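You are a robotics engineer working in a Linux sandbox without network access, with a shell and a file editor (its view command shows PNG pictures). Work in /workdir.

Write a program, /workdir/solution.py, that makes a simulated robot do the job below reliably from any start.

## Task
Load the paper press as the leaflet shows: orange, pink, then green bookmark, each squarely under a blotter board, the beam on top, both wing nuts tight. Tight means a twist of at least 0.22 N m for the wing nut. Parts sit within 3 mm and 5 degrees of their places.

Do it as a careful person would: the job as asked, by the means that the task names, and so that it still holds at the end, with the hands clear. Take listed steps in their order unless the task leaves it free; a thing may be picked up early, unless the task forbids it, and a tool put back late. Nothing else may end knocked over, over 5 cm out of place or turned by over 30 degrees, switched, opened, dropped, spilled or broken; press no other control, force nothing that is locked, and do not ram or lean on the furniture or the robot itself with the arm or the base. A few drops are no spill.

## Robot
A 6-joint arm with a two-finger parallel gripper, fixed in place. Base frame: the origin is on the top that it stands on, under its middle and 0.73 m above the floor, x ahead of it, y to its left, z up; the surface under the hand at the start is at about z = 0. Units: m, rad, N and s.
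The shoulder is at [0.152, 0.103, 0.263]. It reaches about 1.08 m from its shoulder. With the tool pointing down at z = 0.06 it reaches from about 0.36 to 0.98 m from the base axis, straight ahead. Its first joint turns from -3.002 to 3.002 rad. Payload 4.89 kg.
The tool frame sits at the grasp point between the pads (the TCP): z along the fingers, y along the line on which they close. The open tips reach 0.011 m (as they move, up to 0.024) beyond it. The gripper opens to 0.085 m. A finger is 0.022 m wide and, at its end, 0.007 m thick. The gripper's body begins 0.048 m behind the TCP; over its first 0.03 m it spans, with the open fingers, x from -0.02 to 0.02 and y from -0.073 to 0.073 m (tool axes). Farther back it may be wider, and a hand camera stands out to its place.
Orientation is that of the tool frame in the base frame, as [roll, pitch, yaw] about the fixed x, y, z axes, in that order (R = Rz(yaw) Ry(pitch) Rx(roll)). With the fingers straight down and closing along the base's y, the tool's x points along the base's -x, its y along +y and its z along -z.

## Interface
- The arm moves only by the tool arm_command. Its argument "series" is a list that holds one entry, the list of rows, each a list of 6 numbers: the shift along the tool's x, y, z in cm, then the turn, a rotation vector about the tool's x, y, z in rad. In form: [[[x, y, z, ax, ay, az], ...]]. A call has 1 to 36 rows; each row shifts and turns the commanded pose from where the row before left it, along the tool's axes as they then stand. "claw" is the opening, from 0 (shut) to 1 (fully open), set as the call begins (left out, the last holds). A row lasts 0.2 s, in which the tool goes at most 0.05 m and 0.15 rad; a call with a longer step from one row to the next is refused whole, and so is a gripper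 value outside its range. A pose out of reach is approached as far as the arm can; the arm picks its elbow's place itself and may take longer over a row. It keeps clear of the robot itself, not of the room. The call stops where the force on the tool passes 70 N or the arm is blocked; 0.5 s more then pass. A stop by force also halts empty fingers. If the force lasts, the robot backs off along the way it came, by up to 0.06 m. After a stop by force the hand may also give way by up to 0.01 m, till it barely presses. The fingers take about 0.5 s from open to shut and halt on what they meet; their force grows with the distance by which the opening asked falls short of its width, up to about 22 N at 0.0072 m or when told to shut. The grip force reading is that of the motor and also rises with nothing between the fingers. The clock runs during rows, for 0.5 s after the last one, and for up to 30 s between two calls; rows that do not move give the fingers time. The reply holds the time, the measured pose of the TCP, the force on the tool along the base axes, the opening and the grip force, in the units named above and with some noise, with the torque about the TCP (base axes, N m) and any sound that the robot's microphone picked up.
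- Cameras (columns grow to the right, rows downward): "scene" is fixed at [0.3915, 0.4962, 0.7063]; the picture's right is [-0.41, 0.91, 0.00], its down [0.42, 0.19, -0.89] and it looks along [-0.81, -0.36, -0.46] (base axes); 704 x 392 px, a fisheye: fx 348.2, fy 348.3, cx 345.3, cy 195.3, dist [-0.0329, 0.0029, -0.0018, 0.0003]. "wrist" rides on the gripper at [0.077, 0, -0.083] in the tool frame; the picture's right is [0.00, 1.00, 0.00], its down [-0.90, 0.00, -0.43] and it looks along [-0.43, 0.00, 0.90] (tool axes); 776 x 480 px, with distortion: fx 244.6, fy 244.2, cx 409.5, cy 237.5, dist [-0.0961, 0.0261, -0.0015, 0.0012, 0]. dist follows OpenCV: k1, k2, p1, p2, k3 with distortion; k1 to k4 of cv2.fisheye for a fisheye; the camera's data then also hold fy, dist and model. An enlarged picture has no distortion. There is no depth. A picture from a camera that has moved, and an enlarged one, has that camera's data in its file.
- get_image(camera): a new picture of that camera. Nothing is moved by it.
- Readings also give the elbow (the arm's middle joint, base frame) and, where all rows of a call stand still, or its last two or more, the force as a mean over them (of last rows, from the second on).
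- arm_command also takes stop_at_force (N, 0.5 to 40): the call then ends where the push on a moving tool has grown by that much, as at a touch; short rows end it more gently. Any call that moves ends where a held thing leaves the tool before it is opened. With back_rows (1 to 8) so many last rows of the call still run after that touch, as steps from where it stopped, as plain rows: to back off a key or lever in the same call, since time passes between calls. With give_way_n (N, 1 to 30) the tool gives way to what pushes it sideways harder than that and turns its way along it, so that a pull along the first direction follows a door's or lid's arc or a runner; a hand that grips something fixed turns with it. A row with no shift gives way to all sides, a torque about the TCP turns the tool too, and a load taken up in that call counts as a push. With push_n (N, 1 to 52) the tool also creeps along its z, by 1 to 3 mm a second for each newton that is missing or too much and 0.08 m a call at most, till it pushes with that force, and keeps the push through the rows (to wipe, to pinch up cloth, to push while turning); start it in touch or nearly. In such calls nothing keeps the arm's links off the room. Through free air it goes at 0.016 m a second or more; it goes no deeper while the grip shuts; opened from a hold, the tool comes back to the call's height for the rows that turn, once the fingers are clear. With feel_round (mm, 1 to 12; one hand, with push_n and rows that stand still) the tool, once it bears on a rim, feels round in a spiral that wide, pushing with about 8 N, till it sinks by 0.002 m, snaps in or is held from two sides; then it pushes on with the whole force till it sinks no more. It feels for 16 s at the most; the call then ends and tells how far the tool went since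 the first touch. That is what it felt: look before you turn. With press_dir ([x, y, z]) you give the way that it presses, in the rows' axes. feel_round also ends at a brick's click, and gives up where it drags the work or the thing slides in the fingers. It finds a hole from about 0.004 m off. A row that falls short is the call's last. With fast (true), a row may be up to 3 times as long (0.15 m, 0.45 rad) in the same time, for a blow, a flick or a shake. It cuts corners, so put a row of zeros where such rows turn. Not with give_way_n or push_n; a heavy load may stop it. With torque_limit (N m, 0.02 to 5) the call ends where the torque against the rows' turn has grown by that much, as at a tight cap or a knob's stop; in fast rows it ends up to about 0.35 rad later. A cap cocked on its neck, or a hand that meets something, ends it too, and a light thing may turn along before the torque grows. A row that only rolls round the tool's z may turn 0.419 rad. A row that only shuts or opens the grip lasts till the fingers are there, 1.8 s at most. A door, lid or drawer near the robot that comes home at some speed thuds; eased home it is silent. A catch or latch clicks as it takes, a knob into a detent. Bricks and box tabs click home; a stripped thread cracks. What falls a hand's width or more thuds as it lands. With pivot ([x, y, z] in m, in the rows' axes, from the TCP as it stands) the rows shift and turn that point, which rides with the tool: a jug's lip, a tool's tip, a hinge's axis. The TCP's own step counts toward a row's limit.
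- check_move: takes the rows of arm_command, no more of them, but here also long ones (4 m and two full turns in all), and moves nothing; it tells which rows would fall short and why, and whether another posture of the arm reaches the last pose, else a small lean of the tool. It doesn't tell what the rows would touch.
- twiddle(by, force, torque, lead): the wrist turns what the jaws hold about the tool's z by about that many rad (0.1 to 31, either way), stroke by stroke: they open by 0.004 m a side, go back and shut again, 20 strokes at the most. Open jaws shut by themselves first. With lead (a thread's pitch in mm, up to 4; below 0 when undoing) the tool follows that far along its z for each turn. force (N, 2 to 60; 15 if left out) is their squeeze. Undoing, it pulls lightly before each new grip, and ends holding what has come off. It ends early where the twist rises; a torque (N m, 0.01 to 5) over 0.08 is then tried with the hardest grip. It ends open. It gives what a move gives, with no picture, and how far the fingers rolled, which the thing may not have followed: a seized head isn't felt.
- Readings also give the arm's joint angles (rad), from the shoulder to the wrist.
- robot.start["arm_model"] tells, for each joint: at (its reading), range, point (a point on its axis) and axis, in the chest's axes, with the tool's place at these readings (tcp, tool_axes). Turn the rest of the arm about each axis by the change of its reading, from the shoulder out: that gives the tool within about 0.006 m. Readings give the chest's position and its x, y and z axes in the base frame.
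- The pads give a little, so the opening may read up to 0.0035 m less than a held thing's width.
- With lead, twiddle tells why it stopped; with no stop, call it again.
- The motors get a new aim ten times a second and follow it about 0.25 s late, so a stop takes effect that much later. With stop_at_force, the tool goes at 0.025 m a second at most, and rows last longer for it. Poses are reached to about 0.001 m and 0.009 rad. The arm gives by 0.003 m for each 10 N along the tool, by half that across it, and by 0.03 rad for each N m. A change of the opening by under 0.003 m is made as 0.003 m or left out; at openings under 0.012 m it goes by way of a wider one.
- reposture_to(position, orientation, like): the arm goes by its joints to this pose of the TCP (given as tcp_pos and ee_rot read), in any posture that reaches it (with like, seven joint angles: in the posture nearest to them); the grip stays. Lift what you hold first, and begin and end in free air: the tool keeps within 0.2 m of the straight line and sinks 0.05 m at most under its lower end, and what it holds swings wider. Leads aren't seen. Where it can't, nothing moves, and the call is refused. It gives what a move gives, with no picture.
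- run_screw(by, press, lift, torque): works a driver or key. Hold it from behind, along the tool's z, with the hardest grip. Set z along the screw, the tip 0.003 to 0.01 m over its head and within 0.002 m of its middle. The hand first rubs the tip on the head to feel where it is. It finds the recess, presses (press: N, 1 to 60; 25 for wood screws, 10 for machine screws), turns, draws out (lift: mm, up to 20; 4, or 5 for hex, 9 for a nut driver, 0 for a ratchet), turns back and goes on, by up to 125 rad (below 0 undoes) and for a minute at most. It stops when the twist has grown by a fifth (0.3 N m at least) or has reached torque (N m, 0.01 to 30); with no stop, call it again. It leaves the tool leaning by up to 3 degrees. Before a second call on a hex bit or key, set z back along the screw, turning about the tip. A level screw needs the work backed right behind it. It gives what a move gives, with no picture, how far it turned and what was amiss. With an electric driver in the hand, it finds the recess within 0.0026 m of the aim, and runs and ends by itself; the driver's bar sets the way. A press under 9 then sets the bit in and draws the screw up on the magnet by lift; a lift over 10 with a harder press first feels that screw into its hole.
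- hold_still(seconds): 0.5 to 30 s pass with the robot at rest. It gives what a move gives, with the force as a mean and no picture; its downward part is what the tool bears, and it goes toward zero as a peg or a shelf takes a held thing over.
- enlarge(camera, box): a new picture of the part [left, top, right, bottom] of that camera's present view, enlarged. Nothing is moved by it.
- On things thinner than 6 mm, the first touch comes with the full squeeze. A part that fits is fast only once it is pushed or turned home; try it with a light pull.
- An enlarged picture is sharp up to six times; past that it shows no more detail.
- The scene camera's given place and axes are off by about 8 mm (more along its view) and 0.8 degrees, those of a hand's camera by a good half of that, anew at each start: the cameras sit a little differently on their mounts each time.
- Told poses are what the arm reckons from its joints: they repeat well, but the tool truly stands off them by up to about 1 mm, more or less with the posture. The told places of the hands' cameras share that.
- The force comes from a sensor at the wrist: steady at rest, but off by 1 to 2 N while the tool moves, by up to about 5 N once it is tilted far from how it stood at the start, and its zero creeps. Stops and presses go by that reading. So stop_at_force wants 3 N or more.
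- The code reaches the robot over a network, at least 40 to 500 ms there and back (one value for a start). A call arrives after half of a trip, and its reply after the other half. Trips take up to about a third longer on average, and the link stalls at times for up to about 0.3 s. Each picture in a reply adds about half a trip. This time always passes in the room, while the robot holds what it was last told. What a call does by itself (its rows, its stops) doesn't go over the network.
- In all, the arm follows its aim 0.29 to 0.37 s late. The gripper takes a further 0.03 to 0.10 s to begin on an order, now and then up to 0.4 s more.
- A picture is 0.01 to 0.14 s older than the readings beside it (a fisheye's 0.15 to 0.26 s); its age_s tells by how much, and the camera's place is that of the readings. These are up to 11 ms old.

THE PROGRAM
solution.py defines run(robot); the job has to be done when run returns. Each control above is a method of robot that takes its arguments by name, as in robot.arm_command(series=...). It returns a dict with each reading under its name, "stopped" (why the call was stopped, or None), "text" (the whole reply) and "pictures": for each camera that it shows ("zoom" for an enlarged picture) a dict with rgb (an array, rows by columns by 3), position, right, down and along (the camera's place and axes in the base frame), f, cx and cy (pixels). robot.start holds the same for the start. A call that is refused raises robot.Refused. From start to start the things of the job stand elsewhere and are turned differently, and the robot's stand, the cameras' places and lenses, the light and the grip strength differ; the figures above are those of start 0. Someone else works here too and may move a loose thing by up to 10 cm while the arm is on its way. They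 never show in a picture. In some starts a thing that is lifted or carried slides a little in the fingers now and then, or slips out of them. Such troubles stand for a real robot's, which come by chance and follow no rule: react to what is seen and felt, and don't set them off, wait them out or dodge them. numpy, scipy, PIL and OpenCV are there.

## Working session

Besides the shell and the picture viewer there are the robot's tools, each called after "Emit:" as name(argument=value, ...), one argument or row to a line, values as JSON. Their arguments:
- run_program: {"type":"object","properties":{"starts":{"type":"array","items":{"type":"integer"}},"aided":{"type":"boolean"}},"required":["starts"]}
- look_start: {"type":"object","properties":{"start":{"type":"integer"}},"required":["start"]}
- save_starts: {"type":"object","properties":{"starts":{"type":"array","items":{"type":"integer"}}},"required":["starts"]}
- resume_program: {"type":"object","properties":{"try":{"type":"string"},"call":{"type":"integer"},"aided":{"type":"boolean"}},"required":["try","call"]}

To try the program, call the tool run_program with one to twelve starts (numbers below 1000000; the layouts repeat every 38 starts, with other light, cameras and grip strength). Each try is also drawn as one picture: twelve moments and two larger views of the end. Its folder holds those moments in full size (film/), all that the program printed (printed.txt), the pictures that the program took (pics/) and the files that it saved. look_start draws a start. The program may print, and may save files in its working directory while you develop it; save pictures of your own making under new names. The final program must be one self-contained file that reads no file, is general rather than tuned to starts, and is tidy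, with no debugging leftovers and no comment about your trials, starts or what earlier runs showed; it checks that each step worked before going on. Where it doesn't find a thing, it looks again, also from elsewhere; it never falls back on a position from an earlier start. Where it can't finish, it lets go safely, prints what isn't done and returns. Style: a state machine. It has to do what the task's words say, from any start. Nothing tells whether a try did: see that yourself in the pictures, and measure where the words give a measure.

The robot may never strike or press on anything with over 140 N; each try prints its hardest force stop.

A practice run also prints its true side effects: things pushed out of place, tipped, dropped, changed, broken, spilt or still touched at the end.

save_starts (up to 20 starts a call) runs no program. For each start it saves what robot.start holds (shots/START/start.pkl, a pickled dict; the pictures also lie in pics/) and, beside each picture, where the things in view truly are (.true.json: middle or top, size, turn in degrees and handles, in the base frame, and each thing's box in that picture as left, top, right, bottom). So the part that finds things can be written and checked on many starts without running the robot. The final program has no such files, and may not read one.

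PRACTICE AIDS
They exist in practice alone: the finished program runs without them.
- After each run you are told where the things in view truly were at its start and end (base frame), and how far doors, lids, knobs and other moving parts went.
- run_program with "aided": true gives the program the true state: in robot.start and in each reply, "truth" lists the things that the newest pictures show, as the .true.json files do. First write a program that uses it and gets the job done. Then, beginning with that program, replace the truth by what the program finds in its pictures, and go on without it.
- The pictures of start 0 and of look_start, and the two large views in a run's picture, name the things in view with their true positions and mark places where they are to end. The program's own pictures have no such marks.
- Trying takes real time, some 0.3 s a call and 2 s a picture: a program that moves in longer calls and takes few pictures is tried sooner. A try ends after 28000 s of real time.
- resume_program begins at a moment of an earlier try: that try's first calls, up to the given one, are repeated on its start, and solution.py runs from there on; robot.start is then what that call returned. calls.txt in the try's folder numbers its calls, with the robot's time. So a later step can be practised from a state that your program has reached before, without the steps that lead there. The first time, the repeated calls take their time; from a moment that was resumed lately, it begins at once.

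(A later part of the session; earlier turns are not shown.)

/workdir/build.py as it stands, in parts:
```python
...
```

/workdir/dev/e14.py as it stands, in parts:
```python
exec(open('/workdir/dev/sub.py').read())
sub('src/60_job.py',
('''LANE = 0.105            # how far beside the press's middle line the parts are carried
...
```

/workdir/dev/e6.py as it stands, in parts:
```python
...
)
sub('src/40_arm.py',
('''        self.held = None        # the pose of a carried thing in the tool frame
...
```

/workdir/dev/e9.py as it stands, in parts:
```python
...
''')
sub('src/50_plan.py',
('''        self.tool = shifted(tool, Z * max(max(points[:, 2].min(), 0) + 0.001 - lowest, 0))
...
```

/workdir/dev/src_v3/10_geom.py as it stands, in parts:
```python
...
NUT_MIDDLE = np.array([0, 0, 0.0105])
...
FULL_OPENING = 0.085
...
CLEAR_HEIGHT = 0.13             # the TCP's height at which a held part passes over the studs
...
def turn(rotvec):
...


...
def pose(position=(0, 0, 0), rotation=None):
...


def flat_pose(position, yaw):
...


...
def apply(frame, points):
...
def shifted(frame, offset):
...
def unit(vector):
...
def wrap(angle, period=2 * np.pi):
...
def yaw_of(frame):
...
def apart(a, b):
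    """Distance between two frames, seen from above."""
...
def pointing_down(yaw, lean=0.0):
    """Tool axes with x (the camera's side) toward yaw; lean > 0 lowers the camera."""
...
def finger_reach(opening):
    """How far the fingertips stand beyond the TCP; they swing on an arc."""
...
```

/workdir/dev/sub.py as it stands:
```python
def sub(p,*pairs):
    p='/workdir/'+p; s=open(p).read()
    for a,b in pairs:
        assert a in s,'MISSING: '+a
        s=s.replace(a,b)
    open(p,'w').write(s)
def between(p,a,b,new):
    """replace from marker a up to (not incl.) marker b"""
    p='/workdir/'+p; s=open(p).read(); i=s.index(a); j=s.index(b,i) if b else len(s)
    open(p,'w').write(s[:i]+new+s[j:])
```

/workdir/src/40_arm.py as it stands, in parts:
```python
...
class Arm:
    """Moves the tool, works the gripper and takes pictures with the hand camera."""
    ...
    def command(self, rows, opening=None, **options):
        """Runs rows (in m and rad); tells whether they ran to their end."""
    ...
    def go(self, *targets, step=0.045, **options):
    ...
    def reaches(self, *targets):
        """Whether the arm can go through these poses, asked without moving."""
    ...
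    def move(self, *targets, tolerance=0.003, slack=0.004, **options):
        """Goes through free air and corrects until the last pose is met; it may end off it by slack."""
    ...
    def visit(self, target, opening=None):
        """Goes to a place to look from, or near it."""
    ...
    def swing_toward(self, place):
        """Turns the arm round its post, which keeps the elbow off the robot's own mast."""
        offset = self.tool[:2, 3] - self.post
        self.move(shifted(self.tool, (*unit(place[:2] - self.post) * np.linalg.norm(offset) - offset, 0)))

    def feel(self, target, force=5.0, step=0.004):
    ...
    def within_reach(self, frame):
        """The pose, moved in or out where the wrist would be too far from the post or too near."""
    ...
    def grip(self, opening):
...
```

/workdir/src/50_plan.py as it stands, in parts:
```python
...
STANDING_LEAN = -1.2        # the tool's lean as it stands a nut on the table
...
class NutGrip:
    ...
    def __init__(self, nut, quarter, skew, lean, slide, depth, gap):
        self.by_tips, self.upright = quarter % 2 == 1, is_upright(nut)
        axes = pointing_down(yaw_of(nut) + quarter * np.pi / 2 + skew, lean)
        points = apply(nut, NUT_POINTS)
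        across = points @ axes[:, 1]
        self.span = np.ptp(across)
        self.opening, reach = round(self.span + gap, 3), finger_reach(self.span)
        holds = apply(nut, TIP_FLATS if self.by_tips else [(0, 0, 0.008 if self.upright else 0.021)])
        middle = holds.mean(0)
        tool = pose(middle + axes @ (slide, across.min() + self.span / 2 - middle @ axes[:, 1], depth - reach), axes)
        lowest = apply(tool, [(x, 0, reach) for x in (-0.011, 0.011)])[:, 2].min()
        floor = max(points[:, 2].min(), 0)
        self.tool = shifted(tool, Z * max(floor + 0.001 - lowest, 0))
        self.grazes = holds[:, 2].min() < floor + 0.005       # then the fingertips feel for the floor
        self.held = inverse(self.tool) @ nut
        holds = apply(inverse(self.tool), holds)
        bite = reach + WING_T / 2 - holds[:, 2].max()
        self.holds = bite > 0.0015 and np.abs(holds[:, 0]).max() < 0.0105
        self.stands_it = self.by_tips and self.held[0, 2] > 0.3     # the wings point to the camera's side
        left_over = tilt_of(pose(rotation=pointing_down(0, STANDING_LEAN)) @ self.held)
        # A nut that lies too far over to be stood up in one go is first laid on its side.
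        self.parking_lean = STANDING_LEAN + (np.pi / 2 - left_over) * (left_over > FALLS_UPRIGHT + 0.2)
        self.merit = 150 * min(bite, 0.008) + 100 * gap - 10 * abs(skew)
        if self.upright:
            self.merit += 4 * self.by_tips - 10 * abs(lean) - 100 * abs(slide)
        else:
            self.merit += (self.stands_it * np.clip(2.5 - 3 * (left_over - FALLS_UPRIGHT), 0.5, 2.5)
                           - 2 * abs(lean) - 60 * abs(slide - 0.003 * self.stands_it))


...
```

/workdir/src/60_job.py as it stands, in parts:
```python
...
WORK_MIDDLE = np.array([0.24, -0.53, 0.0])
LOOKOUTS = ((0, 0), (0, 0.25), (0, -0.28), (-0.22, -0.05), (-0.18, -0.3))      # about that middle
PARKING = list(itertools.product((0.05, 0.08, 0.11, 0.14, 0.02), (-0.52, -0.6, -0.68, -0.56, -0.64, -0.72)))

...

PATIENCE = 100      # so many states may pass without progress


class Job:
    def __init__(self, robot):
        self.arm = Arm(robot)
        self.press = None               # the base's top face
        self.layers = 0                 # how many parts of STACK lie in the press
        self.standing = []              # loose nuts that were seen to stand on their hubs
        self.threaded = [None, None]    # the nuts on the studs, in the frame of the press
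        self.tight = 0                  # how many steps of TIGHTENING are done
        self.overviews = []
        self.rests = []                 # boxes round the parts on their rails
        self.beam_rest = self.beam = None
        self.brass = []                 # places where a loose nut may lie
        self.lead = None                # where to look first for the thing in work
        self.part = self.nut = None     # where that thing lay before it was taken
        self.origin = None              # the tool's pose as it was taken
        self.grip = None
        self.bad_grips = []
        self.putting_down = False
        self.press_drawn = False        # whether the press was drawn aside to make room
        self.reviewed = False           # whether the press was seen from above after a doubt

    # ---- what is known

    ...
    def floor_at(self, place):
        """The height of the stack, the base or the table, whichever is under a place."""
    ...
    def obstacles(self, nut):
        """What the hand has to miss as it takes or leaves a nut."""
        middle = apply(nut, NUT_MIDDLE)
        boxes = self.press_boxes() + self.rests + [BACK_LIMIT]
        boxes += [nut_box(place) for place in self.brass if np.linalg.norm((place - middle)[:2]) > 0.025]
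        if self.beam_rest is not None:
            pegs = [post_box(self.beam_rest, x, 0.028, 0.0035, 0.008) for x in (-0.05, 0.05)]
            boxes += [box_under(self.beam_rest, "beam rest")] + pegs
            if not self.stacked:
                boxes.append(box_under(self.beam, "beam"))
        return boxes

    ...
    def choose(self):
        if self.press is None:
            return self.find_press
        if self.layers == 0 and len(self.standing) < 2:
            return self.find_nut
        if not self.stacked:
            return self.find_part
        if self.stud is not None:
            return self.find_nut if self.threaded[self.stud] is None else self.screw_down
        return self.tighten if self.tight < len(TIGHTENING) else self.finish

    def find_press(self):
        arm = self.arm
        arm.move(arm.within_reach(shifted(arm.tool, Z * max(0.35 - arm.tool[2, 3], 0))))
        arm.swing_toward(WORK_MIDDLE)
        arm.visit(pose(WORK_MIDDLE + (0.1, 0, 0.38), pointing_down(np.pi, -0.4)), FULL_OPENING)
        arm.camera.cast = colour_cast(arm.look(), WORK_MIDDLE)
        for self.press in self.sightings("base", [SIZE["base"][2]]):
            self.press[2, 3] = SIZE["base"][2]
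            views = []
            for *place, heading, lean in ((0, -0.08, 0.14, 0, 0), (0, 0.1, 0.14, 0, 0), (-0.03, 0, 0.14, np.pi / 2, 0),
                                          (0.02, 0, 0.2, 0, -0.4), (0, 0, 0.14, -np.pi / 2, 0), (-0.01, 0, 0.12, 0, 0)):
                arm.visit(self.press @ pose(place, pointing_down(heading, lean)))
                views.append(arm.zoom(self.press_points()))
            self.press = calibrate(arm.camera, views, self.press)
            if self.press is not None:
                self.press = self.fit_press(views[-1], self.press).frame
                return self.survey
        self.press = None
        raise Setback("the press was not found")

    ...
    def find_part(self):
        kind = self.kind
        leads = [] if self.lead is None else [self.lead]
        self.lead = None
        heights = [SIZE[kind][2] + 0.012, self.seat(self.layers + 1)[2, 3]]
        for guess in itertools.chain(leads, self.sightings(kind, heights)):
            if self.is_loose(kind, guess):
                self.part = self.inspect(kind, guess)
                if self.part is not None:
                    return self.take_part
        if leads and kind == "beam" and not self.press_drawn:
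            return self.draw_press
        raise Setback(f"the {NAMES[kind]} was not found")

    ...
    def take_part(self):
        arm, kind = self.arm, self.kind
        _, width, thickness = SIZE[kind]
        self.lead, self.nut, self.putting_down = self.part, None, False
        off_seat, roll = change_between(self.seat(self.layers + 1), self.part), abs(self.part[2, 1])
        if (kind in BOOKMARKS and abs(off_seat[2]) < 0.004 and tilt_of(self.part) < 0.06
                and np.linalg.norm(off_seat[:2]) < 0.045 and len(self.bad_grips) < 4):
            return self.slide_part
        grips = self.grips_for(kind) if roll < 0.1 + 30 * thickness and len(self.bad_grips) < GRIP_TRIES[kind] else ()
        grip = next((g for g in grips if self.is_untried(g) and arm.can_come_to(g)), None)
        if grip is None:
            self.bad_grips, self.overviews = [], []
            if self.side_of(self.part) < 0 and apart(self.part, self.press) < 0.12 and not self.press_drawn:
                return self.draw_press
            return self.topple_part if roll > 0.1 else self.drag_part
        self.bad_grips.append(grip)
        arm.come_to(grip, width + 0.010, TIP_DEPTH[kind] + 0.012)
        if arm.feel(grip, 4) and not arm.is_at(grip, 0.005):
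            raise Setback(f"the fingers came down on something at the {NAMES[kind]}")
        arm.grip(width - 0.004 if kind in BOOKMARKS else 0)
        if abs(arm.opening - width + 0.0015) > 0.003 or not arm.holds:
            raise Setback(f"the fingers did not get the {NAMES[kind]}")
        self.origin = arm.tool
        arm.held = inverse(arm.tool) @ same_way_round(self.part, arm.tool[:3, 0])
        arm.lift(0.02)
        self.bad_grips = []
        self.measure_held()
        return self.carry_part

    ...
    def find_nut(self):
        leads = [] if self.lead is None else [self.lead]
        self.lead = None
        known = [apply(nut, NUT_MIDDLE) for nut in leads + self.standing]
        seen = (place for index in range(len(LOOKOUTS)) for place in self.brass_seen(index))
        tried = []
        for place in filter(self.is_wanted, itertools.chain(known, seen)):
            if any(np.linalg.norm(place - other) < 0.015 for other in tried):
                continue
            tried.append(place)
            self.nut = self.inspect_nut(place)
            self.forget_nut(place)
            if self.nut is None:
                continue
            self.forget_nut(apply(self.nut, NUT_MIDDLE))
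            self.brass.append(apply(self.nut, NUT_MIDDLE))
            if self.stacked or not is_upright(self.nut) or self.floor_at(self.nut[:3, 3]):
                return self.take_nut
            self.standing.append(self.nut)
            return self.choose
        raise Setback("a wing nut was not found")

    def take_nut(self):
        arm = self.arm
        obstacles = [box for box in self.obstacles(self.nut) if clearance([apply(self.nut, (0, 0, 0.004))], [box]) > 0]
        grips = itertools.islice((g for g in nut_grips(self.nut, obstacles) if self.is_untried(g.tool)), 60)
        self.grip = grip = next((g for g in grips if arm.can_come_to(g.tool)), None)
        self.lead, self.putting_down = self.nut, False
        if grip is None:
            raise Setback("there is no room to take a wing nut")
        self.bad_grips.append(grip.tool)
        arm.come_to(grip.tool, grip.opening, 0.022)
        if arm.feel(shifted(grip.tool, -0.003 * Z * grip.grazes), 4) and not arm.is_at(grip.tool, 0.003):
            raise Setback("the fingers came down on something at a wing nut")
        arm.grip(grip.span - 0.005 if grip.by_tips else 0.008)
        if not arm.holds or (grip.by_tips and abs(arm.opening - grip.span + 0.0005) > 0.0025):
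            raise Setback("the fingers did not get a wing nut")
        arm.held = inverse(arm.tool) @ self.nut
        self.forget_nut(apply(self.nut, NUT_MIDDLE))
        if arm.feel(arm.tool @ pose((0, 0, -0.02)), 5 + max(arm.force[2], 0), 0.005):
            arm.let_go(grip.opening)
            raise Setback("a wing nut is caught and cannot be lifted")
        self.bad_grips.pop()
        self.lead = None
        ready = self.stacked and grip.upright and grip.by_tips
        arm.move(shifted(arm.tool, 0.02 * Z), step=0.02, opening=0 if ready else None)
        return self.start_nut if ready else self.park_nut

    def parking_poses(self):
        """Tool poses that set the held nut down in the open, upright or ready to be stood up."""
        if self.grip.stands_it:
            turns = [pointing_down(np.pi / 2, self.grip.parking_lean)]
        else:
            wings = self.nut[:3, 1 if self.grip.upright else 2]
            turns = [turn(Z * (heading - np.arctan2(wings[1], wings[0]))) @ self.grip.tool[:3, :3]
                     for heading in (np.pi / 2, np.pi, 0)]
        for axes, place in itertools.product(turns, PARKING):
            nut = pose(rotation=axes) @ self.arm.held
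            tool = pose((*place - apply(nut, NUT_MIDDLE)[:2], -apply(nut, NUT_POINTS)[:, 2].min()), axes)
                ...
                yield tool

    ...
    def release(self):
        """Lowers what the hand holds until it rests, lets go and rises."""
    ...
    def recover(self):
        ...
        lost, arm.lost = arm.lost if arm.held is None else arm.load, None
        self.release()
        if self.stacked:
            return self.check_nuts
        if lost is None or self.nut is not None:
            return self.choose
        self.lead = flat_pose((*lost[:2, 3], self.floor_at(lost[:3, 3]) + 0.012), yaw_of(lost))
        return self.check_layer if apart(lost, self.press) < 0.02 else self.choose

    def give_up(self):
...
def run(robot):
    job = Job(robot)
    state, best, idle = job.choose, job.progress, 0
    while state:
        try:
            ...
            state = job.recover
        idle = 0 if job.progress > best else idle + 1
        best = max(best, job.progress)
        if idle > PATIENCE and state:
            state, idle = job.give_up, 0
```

```bash
cd /workdir && cat > dev/e15.py <<'E'
exec(open('/workdir/dev/sub.py').read())
sub('src/40_arm.py',
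('''        offset = self.tool[:2, 3] - self.post
        self.move(shifted(self.tool, (*unit(place[:2] - self.post) * np.linalg.norm(offset) - offset, 0)))
''','''        offset, way = self.tool[:3, 3] - (*self.post, 0), place - (*self.post, 0)
        angle = wrap(np.arctan2(way[1], way[0]) - np.arctan2(offset[1], offset[0]))
        self.go(*[shifted(self.tool, turn(Z * part) @ offset - offset) for part in np.linspace(0, angle, 6)[1:]])
'''))
sub('src/60_job.py',
('''        arm.move(arm.within_reach(shifted(arm.tool, Z * max(0.35 - arm.tool[2, 3], 0))))
''','''        arm.go(shifted(arm.tool, Z * max(0.35 - arm.tool[2, 3], 0)))
'''))
sub('src/50_plan.py',('floor = max(points[:, 2].min(), 0)','floor = max(points[:, 2].min(), -0.002)'))
E
python dev/e15.py
cat > dev/x_reach3.py <<'E'
def run(robot):
    arm=Arm(robot); x0=arm.tool[0,3]
    arm.go(shifted(arm.tool, Z * max(0.35 - arm.tool[2, 3], 0))); print(arm.tool[:3,3].round(3),'out of reach' in arm.text)
    arm.swing_toward(WORK_MIDDLE); print(arm.tool[:3,3].round(3),'out of reach' in arm.text)
    arm.visit(pose(WORK_MIDDLE + (0.1, 0, 0.38), pointing_down(np.pi, -0.4)), FULL_OPENING); print(arm.tool[:3,3].round(3),'out of reach' in arm.text)
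    if x0>-.28: return
    arm.visit(pose((.14,-.55,.13),pointing_down(np.pi/2)))
    for x in (.02,.05,.09,.13):
      print('x',x)
      for dh in (-1.05,-.7,-.35,0,.35,.7,1.05):
        row=''
        for y in (-.36,-.40,-.44,-.48,-.52,-.56,-.6,-.64,-.68,-.72):
            axes=pointing_down(np.pi/2+dh,STANDING_LEAN); tool=pose(np.array((x,y,0.026))-.01*axes[:,2]*(1,1,0),axes)
            up=pose((*tool[:2,3],CLEAR_HEIGHT),pointing_down(np.pi/2+dh))
            row+=' '+('Y' if arm.reaches(up,shifted(tool,.05*Z),shifted(tool,-.004*Z)) else '-')
        print('%5.2f'%dh,row)
E
python build.py dev/x_reach3.py
```

```text
1861 lines
```

Emit:
run_program(
  starts=[42,76,68],
  aided=true,
)

```text
start 42: the program ran to its end; ended at 8 s after 3 calls; force stops 0; side effects: none; picture: runs/041_start42/film.png
truly, at the start (base frame, m): press base middle [0.241, -0.599, 0.046], turned -90.0 degrees; orange bookmark middle [0.302, -0.33, 0.017], turned -103.0 degrees; blotter board middle [0.214, -0.861, 0.02], turned -95.0 degrees; pink bookmark middle [0.381, -0.349, 0.017], turned -103.0 degrees; blotter board middle [0.296, -0.869, 0.02], turned -95.0 degrees; green bookmark middle [0.222, -0.311, 0.017], turned -103.0 degrees; blotter board middle [0.377, -0.877, 0.02], turned -95.0 degrees; press beam middle [0.415, -0.58, 0.017], turned -90.0 degrees; wing nut middle [0.314, -0.588, 0.009], turned 103.0 degrees; wing nut middle [0.152, -0.652, 0.009], turned -65.0 degrees
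truly, at the end (base frame, m): press base middle [0.241, -0.599, 0.046], turned -90.0 degrees; orange bookmark middle [0.302, -0.33, 0.017], turned -103.0 degrees; blotter board middle [0.214, -0.861, 0.02], turned -95.0 degrees; pink bookmark middle [0.381, -0.349, 0.017], turned -103.0 degrees; blotter board middle [0.296, -0.869, 0.02], turned -95.0 degrees; green bookmark middle [0.222, -0.311, 0.017], turned -103.0 degrees; blotter board middle [0.377, -0.877, 0.02], turned -95.0 degrees; press beam middle [0.415, -0.58, 0.017], turned -90.0 degrees; wing nut middle [0.314, -0.588, 0.009], turned 103.0 degrees; wing nut middle [0.152, -0.652, 0.009], turned -65.0 degrees; press leaflet middle [0.571, -0.58, 0.133], turned -91.0 degrees; beam rest middle [0.385, -0.58, 0.008], turned -90.0 degrees; bookmark rest middle [0.302, -0.33, 0.008], turned -103.0 degrees
[-0.266 -0.728  0.436] False
[ 0.317 -0.754  0.436] False
[ 0.34 -0.53  0.38] False

start 76: the program ran to its end; ended at 53 s after 284 calls; force stops 0; side effects: none; picture: runs/041_start76/film.png
truly, at the start (base frame, m): press base middle [0.251, -0.547, 0.046], turned -87.0 degrees; orange bookmark middle [0.302, -0.271, 0.017], turned -78.0 degrees; blotter board middle [0.208, -0.827, 0.02], turned -88.0 degrees; pink bookmark middle [0.383, -0.254, 0.017], turned -78.0 degrees; blotter board middle [0.289, -0.825, 0.02], turned -88.0 degrees; green bookmark middle [0.222, -0.288, 0.017], turned -78.0 degrees; blotter board middle [0.371, -0.822, 0.02], turned -88.0 degrees; press beam middle [0.416, -0.512, 0.017], turned -85.0 degrees; wing nut middle [0.352, -0.668, 0.009], turned -85.0 degrees; wing nut middle [0.09, -0.628, 0.009], turned -162.0 degrees
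truly, at the end (base frame, m): press base middle [0.251, -0.547, 0.046], turned -87.0 degrees; blotter board middle [0.208, -0.827, 0.02], turned -88.0 degrees; blotter board middle [0.289, -0.825, 0.02], turned -88.0 degrees; green bookmark middle [0.222, -0.288, 0.017], turned -78.0 degrees; blotter board middle [0.371, -0.822, 0.02], turned -88.0 degrees; press beam middle [0.416, -0.512, 0.017], turned -85.0 degrees; wing nut middle [0.352, -0.668, 0.009], turned -85.0 degrees; wing nut middle [0.09, -0.628, 0.009], turned -162.0 degrees; beam rest middle [0.386, -0.514, 0.008], turned -85.0 degrees; blotter rest middle [0.289, -0.825, 0.008], turned -88.0 degrees; bookmark rest middle [0.302, -0.271, 0.008], turned -78.0 degrees; press leaflet middle [0.57, -0.558, 0.133], turned -91.0 degrees
[-0.304 -0.714  0.437] False
[ 0.318 -0.758  0.436] False
[ 0.34 -0.53  0.38] False
x 0.02
-1.05  - - - - - - Y Y Y Y
-0.70  - - - - - Y Y Y - -
-0.35  - - - - - Y Y - - -
 0.00  - - - - Y Y Y - - -
 0.35  - - Y Y Y Y Y Y - -
 0.70  - - Y Y Y Y Y Y Y -
 1.05  - - Y Y Y Y Y Y Y Y
x 0.05
-1.05  - - - - - - Y Y Y Y
-0.70  - - - - Y Y Y Y - -
-0.35  - - - Y Y Y Y - - -
 0.00  - - Y Y Y Y Y - - -
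 0.35  - - Y Y Y Y Y Y - -
 0.70  - - Y Y Y Y Y Y Y -
 1.05  - - Y Y Y Y Y Y Y Y
x 0.09
-1.05  - - - - - Y Y Y Y Y
-0.70  - - - Y Y Y Y Y - -
-0.35  - Y Y Y Y Y Y Y - -
 0.00  - Y Y Y Y Y Y - - -
 0.35  Y Y Y Y Y Y Y - - -
 0.70  Y Y Y Y Y Y Y Y - -
 1.05  Y Y Y Y Y Y Y Y Y Y
x 0.13
-1.05  - - - - Y Y Y Y Y Y
-0.70  - Y Y Y Y Y Y Y Y -
-0.35  Y Y Y Y Y Y Y Y - -
 0.00  Y Y Y Y Y Y Y - - -
 0.35  Y Y Y Y Y Y Y - - -
 0.70  Y Y Y Y Y Y Y Y - -
 1.05  Y Y Y Y Y Y Y Y Y Y

start 68: the program ran to its end; ended at 7 s after 3 calls; force stops 0; side effects: none; picture: runs/041_start68/film.png
truly, at the start (base frame, m): press base middle [0.245, -0.58, 0.046], turned -90.0 degrees; orange bookmark middle [0.306, -0.33, 0.017], turned -92.0 degrees; blotter board middle [0.206, -0.858, 0.02], turned -84.0 degrees; pink bookmark middle [0.388, -0.333, 0.017], turned -92.0 degrees; blotter board middle [0.288, -0.849, 0.02], turned -84.0 degrees; green bookmark middle [0.224, -0.326, 0.017], turned -92.0 degrees; blotter board middle [0.369, -0.84, 0.02], turned -84.0 degrees; press beam middle [0.415, -0.58, 0.017], turned -90.0 degrees; wing nut middle [0.135, -0.507, 0.009], turned 35.0 degrees; wing nut middle [0.346, -0.445, 0.009], turned -156.0 degrees
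truly, at the end (base frame, m): press base middle [0.245, -0.58, 0.046], turned -90.0 degrees; orange bookmark middle [0.306, -0.33, 0.017], turned -92.0 degrees; blotter board middle [0.206, -0.858, 0.02], turned -84.0 degrees; pink bookmark middle [0.388, -0.333, 0.017], turned -92.0 degrees; blotter board middle [0.288, -0.849, 0.02], turned -84.0 degrees; green bookmark middle [0.224, -0.326, 0.017], turned -92.0 degrees; blotter board middle [0.369, -0.84, 0.02], turned -84.0 degrees; press beam middle [0.415, -0.58, 0.017], turned -90.0 degrees; wing nut middle [0.135, -0.507, 0.009], turned 35.0 degrees; wing nut middle [0.346, -0.445, 0.009], turned -156.0 degrees; press leaflet middle [0.568, -0.583, 0.133], turned -92.0 degrees; beam rest middle [0.385, -0.58, 0.008], turned -90.0 degrees; bookmark rest middle [0.306, -0.33, 0.008], turned -92.0 degrees
[-0.219 -0.744  0.236] True
[ 0.315 -0.754  0.236] False
[ 0.34 -0.53  0.38] False
```

```bash
cd /workdir && cat > dev/e16.py <<'E'
exec(open('/workdir/dev/sub.py').read())
sub('src/60_job.py',
('PARKING = list(itertools.product((0.05, 0.08, 0.11, 0.14, 0.02), (-0.52, -0.6, -0.68, -0.56, -0.64, -0.72)))',
 'PARKING = list(itertools.product((0.06, 0.09, 0.13), (-0.52, -0.6, -0.45, -0.56, -0.68))) + [(0.02, -0.6)]'),
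('''            turns = [pointing_down(np.pi / 2, self.grip.parking_lean)]
''','''            turns = [pointing_down(np.pi / 2 + aside, self.grip.parking_lean) for aside in (0, 0.35, -0.35, 0.7, -0.7)]
'''),
('''PATIENCE = 100      # so many states may pass without progress
''','''PATIENCE = 100      # so many states may pass without progress
NUT_PATIENCE = 30   # and so many before a nut that will not stand up is left for later
'''),
('''        self.reviewed = False           # whether the press was seen from above after a doubt
''','''        self.reviewed = False           # whether the press was seen from above after a doubt
        self.idle = 0                   # how many states have passed without progress
'''),
('if self.layers == 0 and len(self.standing) < 2:','if self.layers == 0 and len(self.standing) < 2 and self.idle < NUT_PATIENCE:'),
('''        if not self.stacked:
            return self.find_part
''','''        if not self.stacked:
            return self.find_part
'''),
('''        leads = [] if self.lead is None else [self.lead]
        self.lead = None
        heights''','''        leads = [] if self.lead is None else [self.lead]
        self.lead = self.nut = None
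        heights'''),
('self.lead, self.nut, self.putting_down = self.part, None, False','self.lead, self.putting_down = self.part, False'),
('''        self.release()
        if self.stacked:
            return self.check_nuts
        if lost is None or self.nut is not None:
            return self.choose
        self.lead = flat_pose((*lost[:2, 3], self.floor_at(lost[:3, 3]) + 0.012), yaw_of(lost))
        return self.check_layer if apart(lost, self.press) < 0.02 else self.choose
''','''        self.release()
        if lost is not None:
            height = self.floor_at(lost[:3, 3]) + (0.012 if self.nut is None else 0)
            self.lead = flat_pose((*lost[:2, 3], height), yaw_of(lost))
            if self.nut is None and apart(lost, self.press) < 0.02:
                return self.check_layer
        return self.check_nuts if self.stacked else self.choose
'''),
('state, best, idle = job.choose, job.progress, 0','state, best = job.choose, job.progress'),
('idle = 0 if job.progress > best else idle + 1','job.idle = 0 if job.progress > best else job.idle + 1'),
('''        if idle > PATIENCE and state:
            state, idle = job.give_up, 0''','''        if job.idle > PATIENCE and state:
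            state, job.idle = job.give_up, 0'''),
('''        known = [apply(nut, NUT_MIDDLE) for nut in leads + self.standing]
''','''        known = [apply(nut, NUT_MIDDLE) for nut in leads + self.standing] + self.brass
'''))
E
python dev/e16.py; python dev/nuts.py 038_start27 038_start24 038_start17 038_start5 038_start7 038_start12| cut -c1-200; grep -h "force" runs/038_start3/log.txt | grep -v "by as much" | cut -c1-300 | head
```

```text
== 038_start27
  32 nut( 359 -613 17.4) tilt  92 wing  0 | tips 1 stands 1 span 41.0 lean   0 left  23 tipflat [-3.   0.  -7.6] w 40.8/10.9 40.8/11.0 40.8/10.7 -> park_nut find_nut 50.3 -531.0 26.2
  61 nut( 351 -403 13.7) tilt 124 wing  1 | tips 1 stands 1 span 41.1 lean   0 left  56 tipflat [-3.  0. -4.] w 41.2/10.5 41.2/10.4 41.2/10.6 -> park_nut find_nut 50.2 -602.1 24.7
  81 nut(  53 -611  8.2) tilt  91 wing 22 | tips 0 stands 0 span 22.3 lean   0 left  91 tipflat [ 0.1 -4.6 -6.8] w 20.8/21.8 20.8/21.8 20.8/22.2 -> park_nut find_nut 49.6 -599.4 25.4
 101 nut(  50 -610  8.4) tilt  91 wing 21 | tips 1 stands 1 span 39.7 lean   0 left  22 tipflat [-3.  -0.  -7.2] w 39.6/10.6 39.6/10.3 39.6/10.7 -> park_nut recover 50.2 -611.2 24.3
 308 nut(  50 -523 -0.3) tilt   0 wing  0 | tips 1 stands 0 span 41.0 lean   0 left  69 tipflat [ 0.  0. -8.] w 40.8/10.8 40.8/10.9 40.8/20.8 -> start_nut
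 399 nut(  50 -607  0.4) tilt   0 wing  0 | tips 1 stands 0 span 41.0 lean   0 left  69 tipflat [ 0. -0. -8.] w 40.8/10.6 40.8/10.7 40.8/20.5 -> start_nut
== 038_start24
  32 nut( 149 -424  8.1) tilt  89 wing  1 w 85.3/0.1 -> recover
  40 nut( 149 -424  8.6) tilt  90 wing  1 | tips 1 stands 1 span 41.3 lean   0 left  23 tipflat [-3.   0.  -7.5] w 41.3/12.2 41.3/12.7 41.3/12.6 -> park_nut find_nut 50.3 -530.9 24.7
  68 nut( 366 -651 16.3) tilt  91 wing  0 | tips 1 stands 1 span 41.0 lean   0 left  22 tipflat [-3.   0.  -7.7] w 40.8/12.4 40.8/11.5 40.8/12.3 -> park_nut find_nut 50.1 -610.3 24.8
 339 nut(  47 -526 -0.1) tilt   0 wing  0 | tips 1 stands 0 span 41.0 lean   0 left  69 tipflat [ 0.  0. -8.] w 40.8/12.3 40.8/12.5 40.8/24.9 -> start_nut
 431 nut(  50 -603 -0.5) tilt   0 wing  0 | tips 1 stands 0 span 41.0 lean   0 left  69 tipflat [ 0.  0. -8.] w 40.8/12.9 40.8/12.4 40.8/24.5 -> start_nut
== 038_start17
  32 nut( 143 -627  8.5) tilt  89 wing  2 | tips 1 stands 1 span 41.1 lean   0 left  20 tipflat [-3.  -0.  -7.8] w 40.7/11.9 40.7/11.7 40.7/11.0 -> park_nut recover
  54 nut(  31 -621  8.0) tilt  89 wing  3 | tips 1 stands 1 span 41.2 lean   0 left  21 tipflat [-3.  -0.  -7.2] w 40.7/11.6 40.7/11.9 40.7/11.4 -> park_nut recover
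 310 nut(  79 -465 -1.3) tilt   0 wing  0 | tips 1 stands 0 span 41.0 lean   0 left  69 tipflat [ 0.  0. -8.] w 40.7/11.7 40.7/11.5 40.7/22.7 -> start_nut
 398 nut(  53 -755 -0.6) tilt   0 wing  0 | tips 1 stands 0 span 41.0 lean   0 left  69 tipflat [ 0.  0. -8.] w 40.7/11.2 40.7/11.9 40.7/23.1 -> start_nut
== 038_start5
  32 nut( 326 -471  9.3) tilt  93 wing  2 | tips 1 stands 1 span 41.1 lean   0 left  24 tipflat [ 0.   0.  -7.5] w 40.7/12.4 40.7/12.0 40.7/11.8 -> park_nut find_nut 50.0 -532.3 23.9
  60 nut( 155 -485  8.9) tilt  89 wing  4 | tips 1 stands 1 span 41.2 lean   0 left  21 tipflat [ 6. -0. -8.] w 40.7/12.0 40.7/12.4 40.7/12.7 -> park_nut find_nut 50.4 -614.4 18.9
 270 nut(  51 -522 -0.3) tilt   0 wing  0 | tips 1 stands 0 span 41.0 lean   0 left  69 tipflat [ 0.  0. -8.] w 40.7/11.9 40.7/11.4 40.7/28.9 -> start_nut
 359 nut(  50 -604 -0.3) tilt   0 wing  0 | tips 1 stands 0 span 41.0 lean   0 left  69 tipflat [ 0. -0. -8.] w 40.7/11.4 40.7/11.9 40.7/29.9 -> start_nut
== 038_start7
  32 nut( 108 -589  8.9) tilt  92 wing  3 | tips 1 stands 1 span 41.1 lean   0 left  23 tipflat [-3.  -0.  -7.5] w 40.8/24.3 40.8/24.1 40.8/24.0 -> park_nut find_nut 110.1 -530.8 24.7
  62 nut(  29 -651  8.4) tilt  89 wing  3 | tips 1 stands 1 span 41.1 lean   0 left  21 tipflat [-3.   0.  -7.5] w 40.8/23.9 40.8/23.4 40.8/23.6 -> park_nut find_nut 50.1 -611.2 24.9
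 275 nut( 109 -524 -0.4) tilt   0 wing  0 | tips 1 stands 0 span 41.0 lean   0 left  69 tipflat [ 0.  0. -8.] w 40.8/24.1 40.8/24.4 40.8/40.3 -> start_nut
 366 nut(  49 -603 -0.1) tilt   0 wing  0 | tips 1 stands 0 span 41.0 lean   0 left  69 tipflat [ 0.  0. -8.] w 40.8/23.6 40.8/23.3 40.8/40.2 -> start_nut
== 038_start12
  52 nut( 112 -515  9.3) tilt  91 wing  5 | tips 1 stands 1 span 41.2 lean   0 left  22 tipflat [-3.  -0.  -7.7] w 40.9/12.3 40.9/12.5 40.9/11.8 -> park_nut find_nut 50.1 -530.8 24.2
 275 nut( 338 -571  0.5) tilt   0 wing  0 | tips 1 stands 0 span 41.0 lean   0 left  69 tipflat [ 0.  0. -8.] w 40.9/12.2 40.9/12.3 40.9/30.7 -> start_nut
 365 nut(  49 -522  0.5) tilt   0 wing  0 | tips 1 stands 0 span 41.0 lean   0 left  69 tipflat [ 0.  0. -8.] w 40.9/13.2 40.9/12.4 40.9/30.5 -> start_nut
      #37 t79.6 (351.4 -439.3 31.4|0.2 -0.0 -21.2) w40.7 g20.3 F[ 0.2 -0.3  0.7] Tz0.010 q6 2.27 mean force: [0.39, -0.25, 0.58]
      #45 t96.4 (50.3 -613.3 19.6|53.3 -53.4 78.1) w57.0 g0.1 F[1.  1.3 1.8] Tz0.150 q6 -0.07 mean force: [1.21, 1.29, 1.88]
      #65 t135.0 (131.4 -563.5 23.3|0.0 -0.3 -79.0) w41.1 g20.6 F[ 0.7 -0.4  0.1] Tz0.020 q6 2.83 mean force: [0.77, -0.45, 0.24]
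      #81 t146.2 (131.6 -563.9 22.8|0.0 -0.3 -79.0) w53.3 g0.2 F[ 0.  -0.6 -0.1] Tz0.020 q6 2.83 mean force: [0.11, -0.64, -0.18]
      #96 t179.6 (133.6 -554.5 24.7|0.3 -0.5 -176.9) w20.7 g42.8 F[0.4 0.  0. ] Tz0.020 q6 -1.74 mean force: [0.33, -0.34, 0.0]
      #104 t196.9 (50.4 -520.0 24.7|0.1 0.1 -0.3) w36.6 g0.1 F[1.4 0.  0.3] Tz0.030 q6 1.30 mean force: [1.45, -0.1, 0.2]
      #116 t219.2 (50.3 -512.1 22.8|0.0 0.0 90.6) w39.6 g16.0 F[0.5 0.6 3.1] Tz0.010 q6 -0.29 mean force: [0.8, 0.66, 3.38]
      #132 t230.2 (50.3 -512.2 22.4|0.0 0.0 90.6) w52.5 g0.1 F[ 0.8 -0.4  0. ] Tz0.010 q6 -0.29 mean force: [0.63, -0.31, 0.12]
      #146 t256.7 (49.6 -512.1 22.5|-0.0 -0.0 90.6) w40.0 g16.9 F[1.  0.8 6.1] Tz0.000 q6 -0.30 mean force: [0.88, 0.66, 5.86]
      #162 t267.5 (49.9 -511.9 22.4|-0.0 -0.0 90.6) w52.5 g0.0 F[ 0.7  0.  -0.1] Tz0.010 q6 -0.29 mean force: [0.65, 0.01, 0.04]
```

```bash
cd /workdir && grep -n "stopped" runs/038_start3/log.txt | grep -v "by as much" | cut -c1-330 | head -5; n=$(grep -n "stopped" runs/038_start3/log.txt | grep -v "by as much" | head -1 | cut -d: -f1); sed -n "$((n-14)),$((n+3))p" runs/038_start3/log.txt | cut -c1-170
```

```text
709:      #388 t557.4 (48.2 -512.3 22.7|0.1 -0.1 91.6) w39.6 g16.8 F[1.4 0.4 1.6] Tz0.010 q6 -0.31 mean force: [1.2, 1.28, 7.49] / stops so far: 1, the hardest at 70 N / stopped in row 1: the force on the tool passed its limit at 70 N (the readings are from after the stop); the commanded pose is now the measured one
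      #379 picture 63
      #380 t544.4 (8.0 -582.0 137.5|-0.2 -0.2 90.0) w85.1 g0.2 F[ 0.7  0.  -0.1] Tz-0.010 q6 -0.32 
      #381 picture 64
      #382 t546.5 (47.7 -491.8 137.0|0.3 0.1 90.0) w85.1 g0.1 F[ 0.2 -0.6 -0.3] Tz0.000 q6 -0.30 
      #383 picture 65
  < fit_nut Fit(48.6 -530.5 7.7|-20.9 118.9 116.4) s0.84 seen1.00 [0.84 0.8  0.89]  (1.8s)
  < find_nut (48.6 -530.5 7.7|-20.9 118.9 116.4)  (2.8s)
  < inspect_nut (48.6 -530.5 7.7|-20.9 118.9 116.4)  (3.0s)
  < find_nut take_nut  (3.1s)
== STATE take_nut at call 383
> take_nut
      #385 t552.1 (48.7 -512.2 123.1|0.3 0.1 91.5) w48.5 g0.1 F[ 0.7 -0.2  0. ] Tz-0.010 q6 -0.31 
      #386 t553.8 (47.8 -512.1 45.7|0.3 0.1 91.5) w48.5 g0.1 F[ 0.7 -0.7  0.4] Tz0.000 q6 -0.31 
      #387 t556.3 (47.8 -512.1 21.3|0.2 -0.0 91.6) w48.5 g0.1 F[ 0.1 -0.1  2.3] Tz0.000 q6 -0.31 
      #388 t557.4 (48.2 -512.3 22.7|0.1 -0.1 91.6) w39.6 g16.8 F[1.4 0.4 1.6] Tz0.010 q6 -0.31 mean force: [1.2, 1.28, 7.49] / stops so far: 1, the hardest at 70 N / stop
      #389 t559.2 (47.8 -511.9 42.7|0.1 -0.1 91.6) w39.6 g17.0 F[ 0.6 -0.3 -0.2] Tz-0.020 q6 -0.31 stops so far: 1, the hardest at 70 N
      #390 t560.7 (48.1 -511.7 62.6|0.1 -0.1 91.6) w39.6 g16.5 F[ 0.8 -0.3 -0.2] Tz-0.010 q6 -0.31 stops so far: 1, the hardest at 70 N
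  < take_nut park_nut tips True stands True span 0.0401 (48.2 -512.1 23.5|0.0 0.0 91.7) (0.8s)
```

```bash
cd /workdir && cat > dev/e17.py <<'E'
exec(open('/workdir/dev/sub.py').read())
sub('src/60_job.py',
('''        arm.grip(grip.span - 0.005 if grip.by_tips else 0.008)
''','''        if grip.grazes:     # the fingertips swing down as they shut
            arm.command([(0, 0, finger_reach(grip.opening) - finger_reach(grip.span), 0, 0, 0)])
        arm.grip(grip.span - 0.005 if grip.by_tips else 0.008)
'''))
E
python dev/e17.py; python build.py dev/trace.py
```

```text
1942 lines
```

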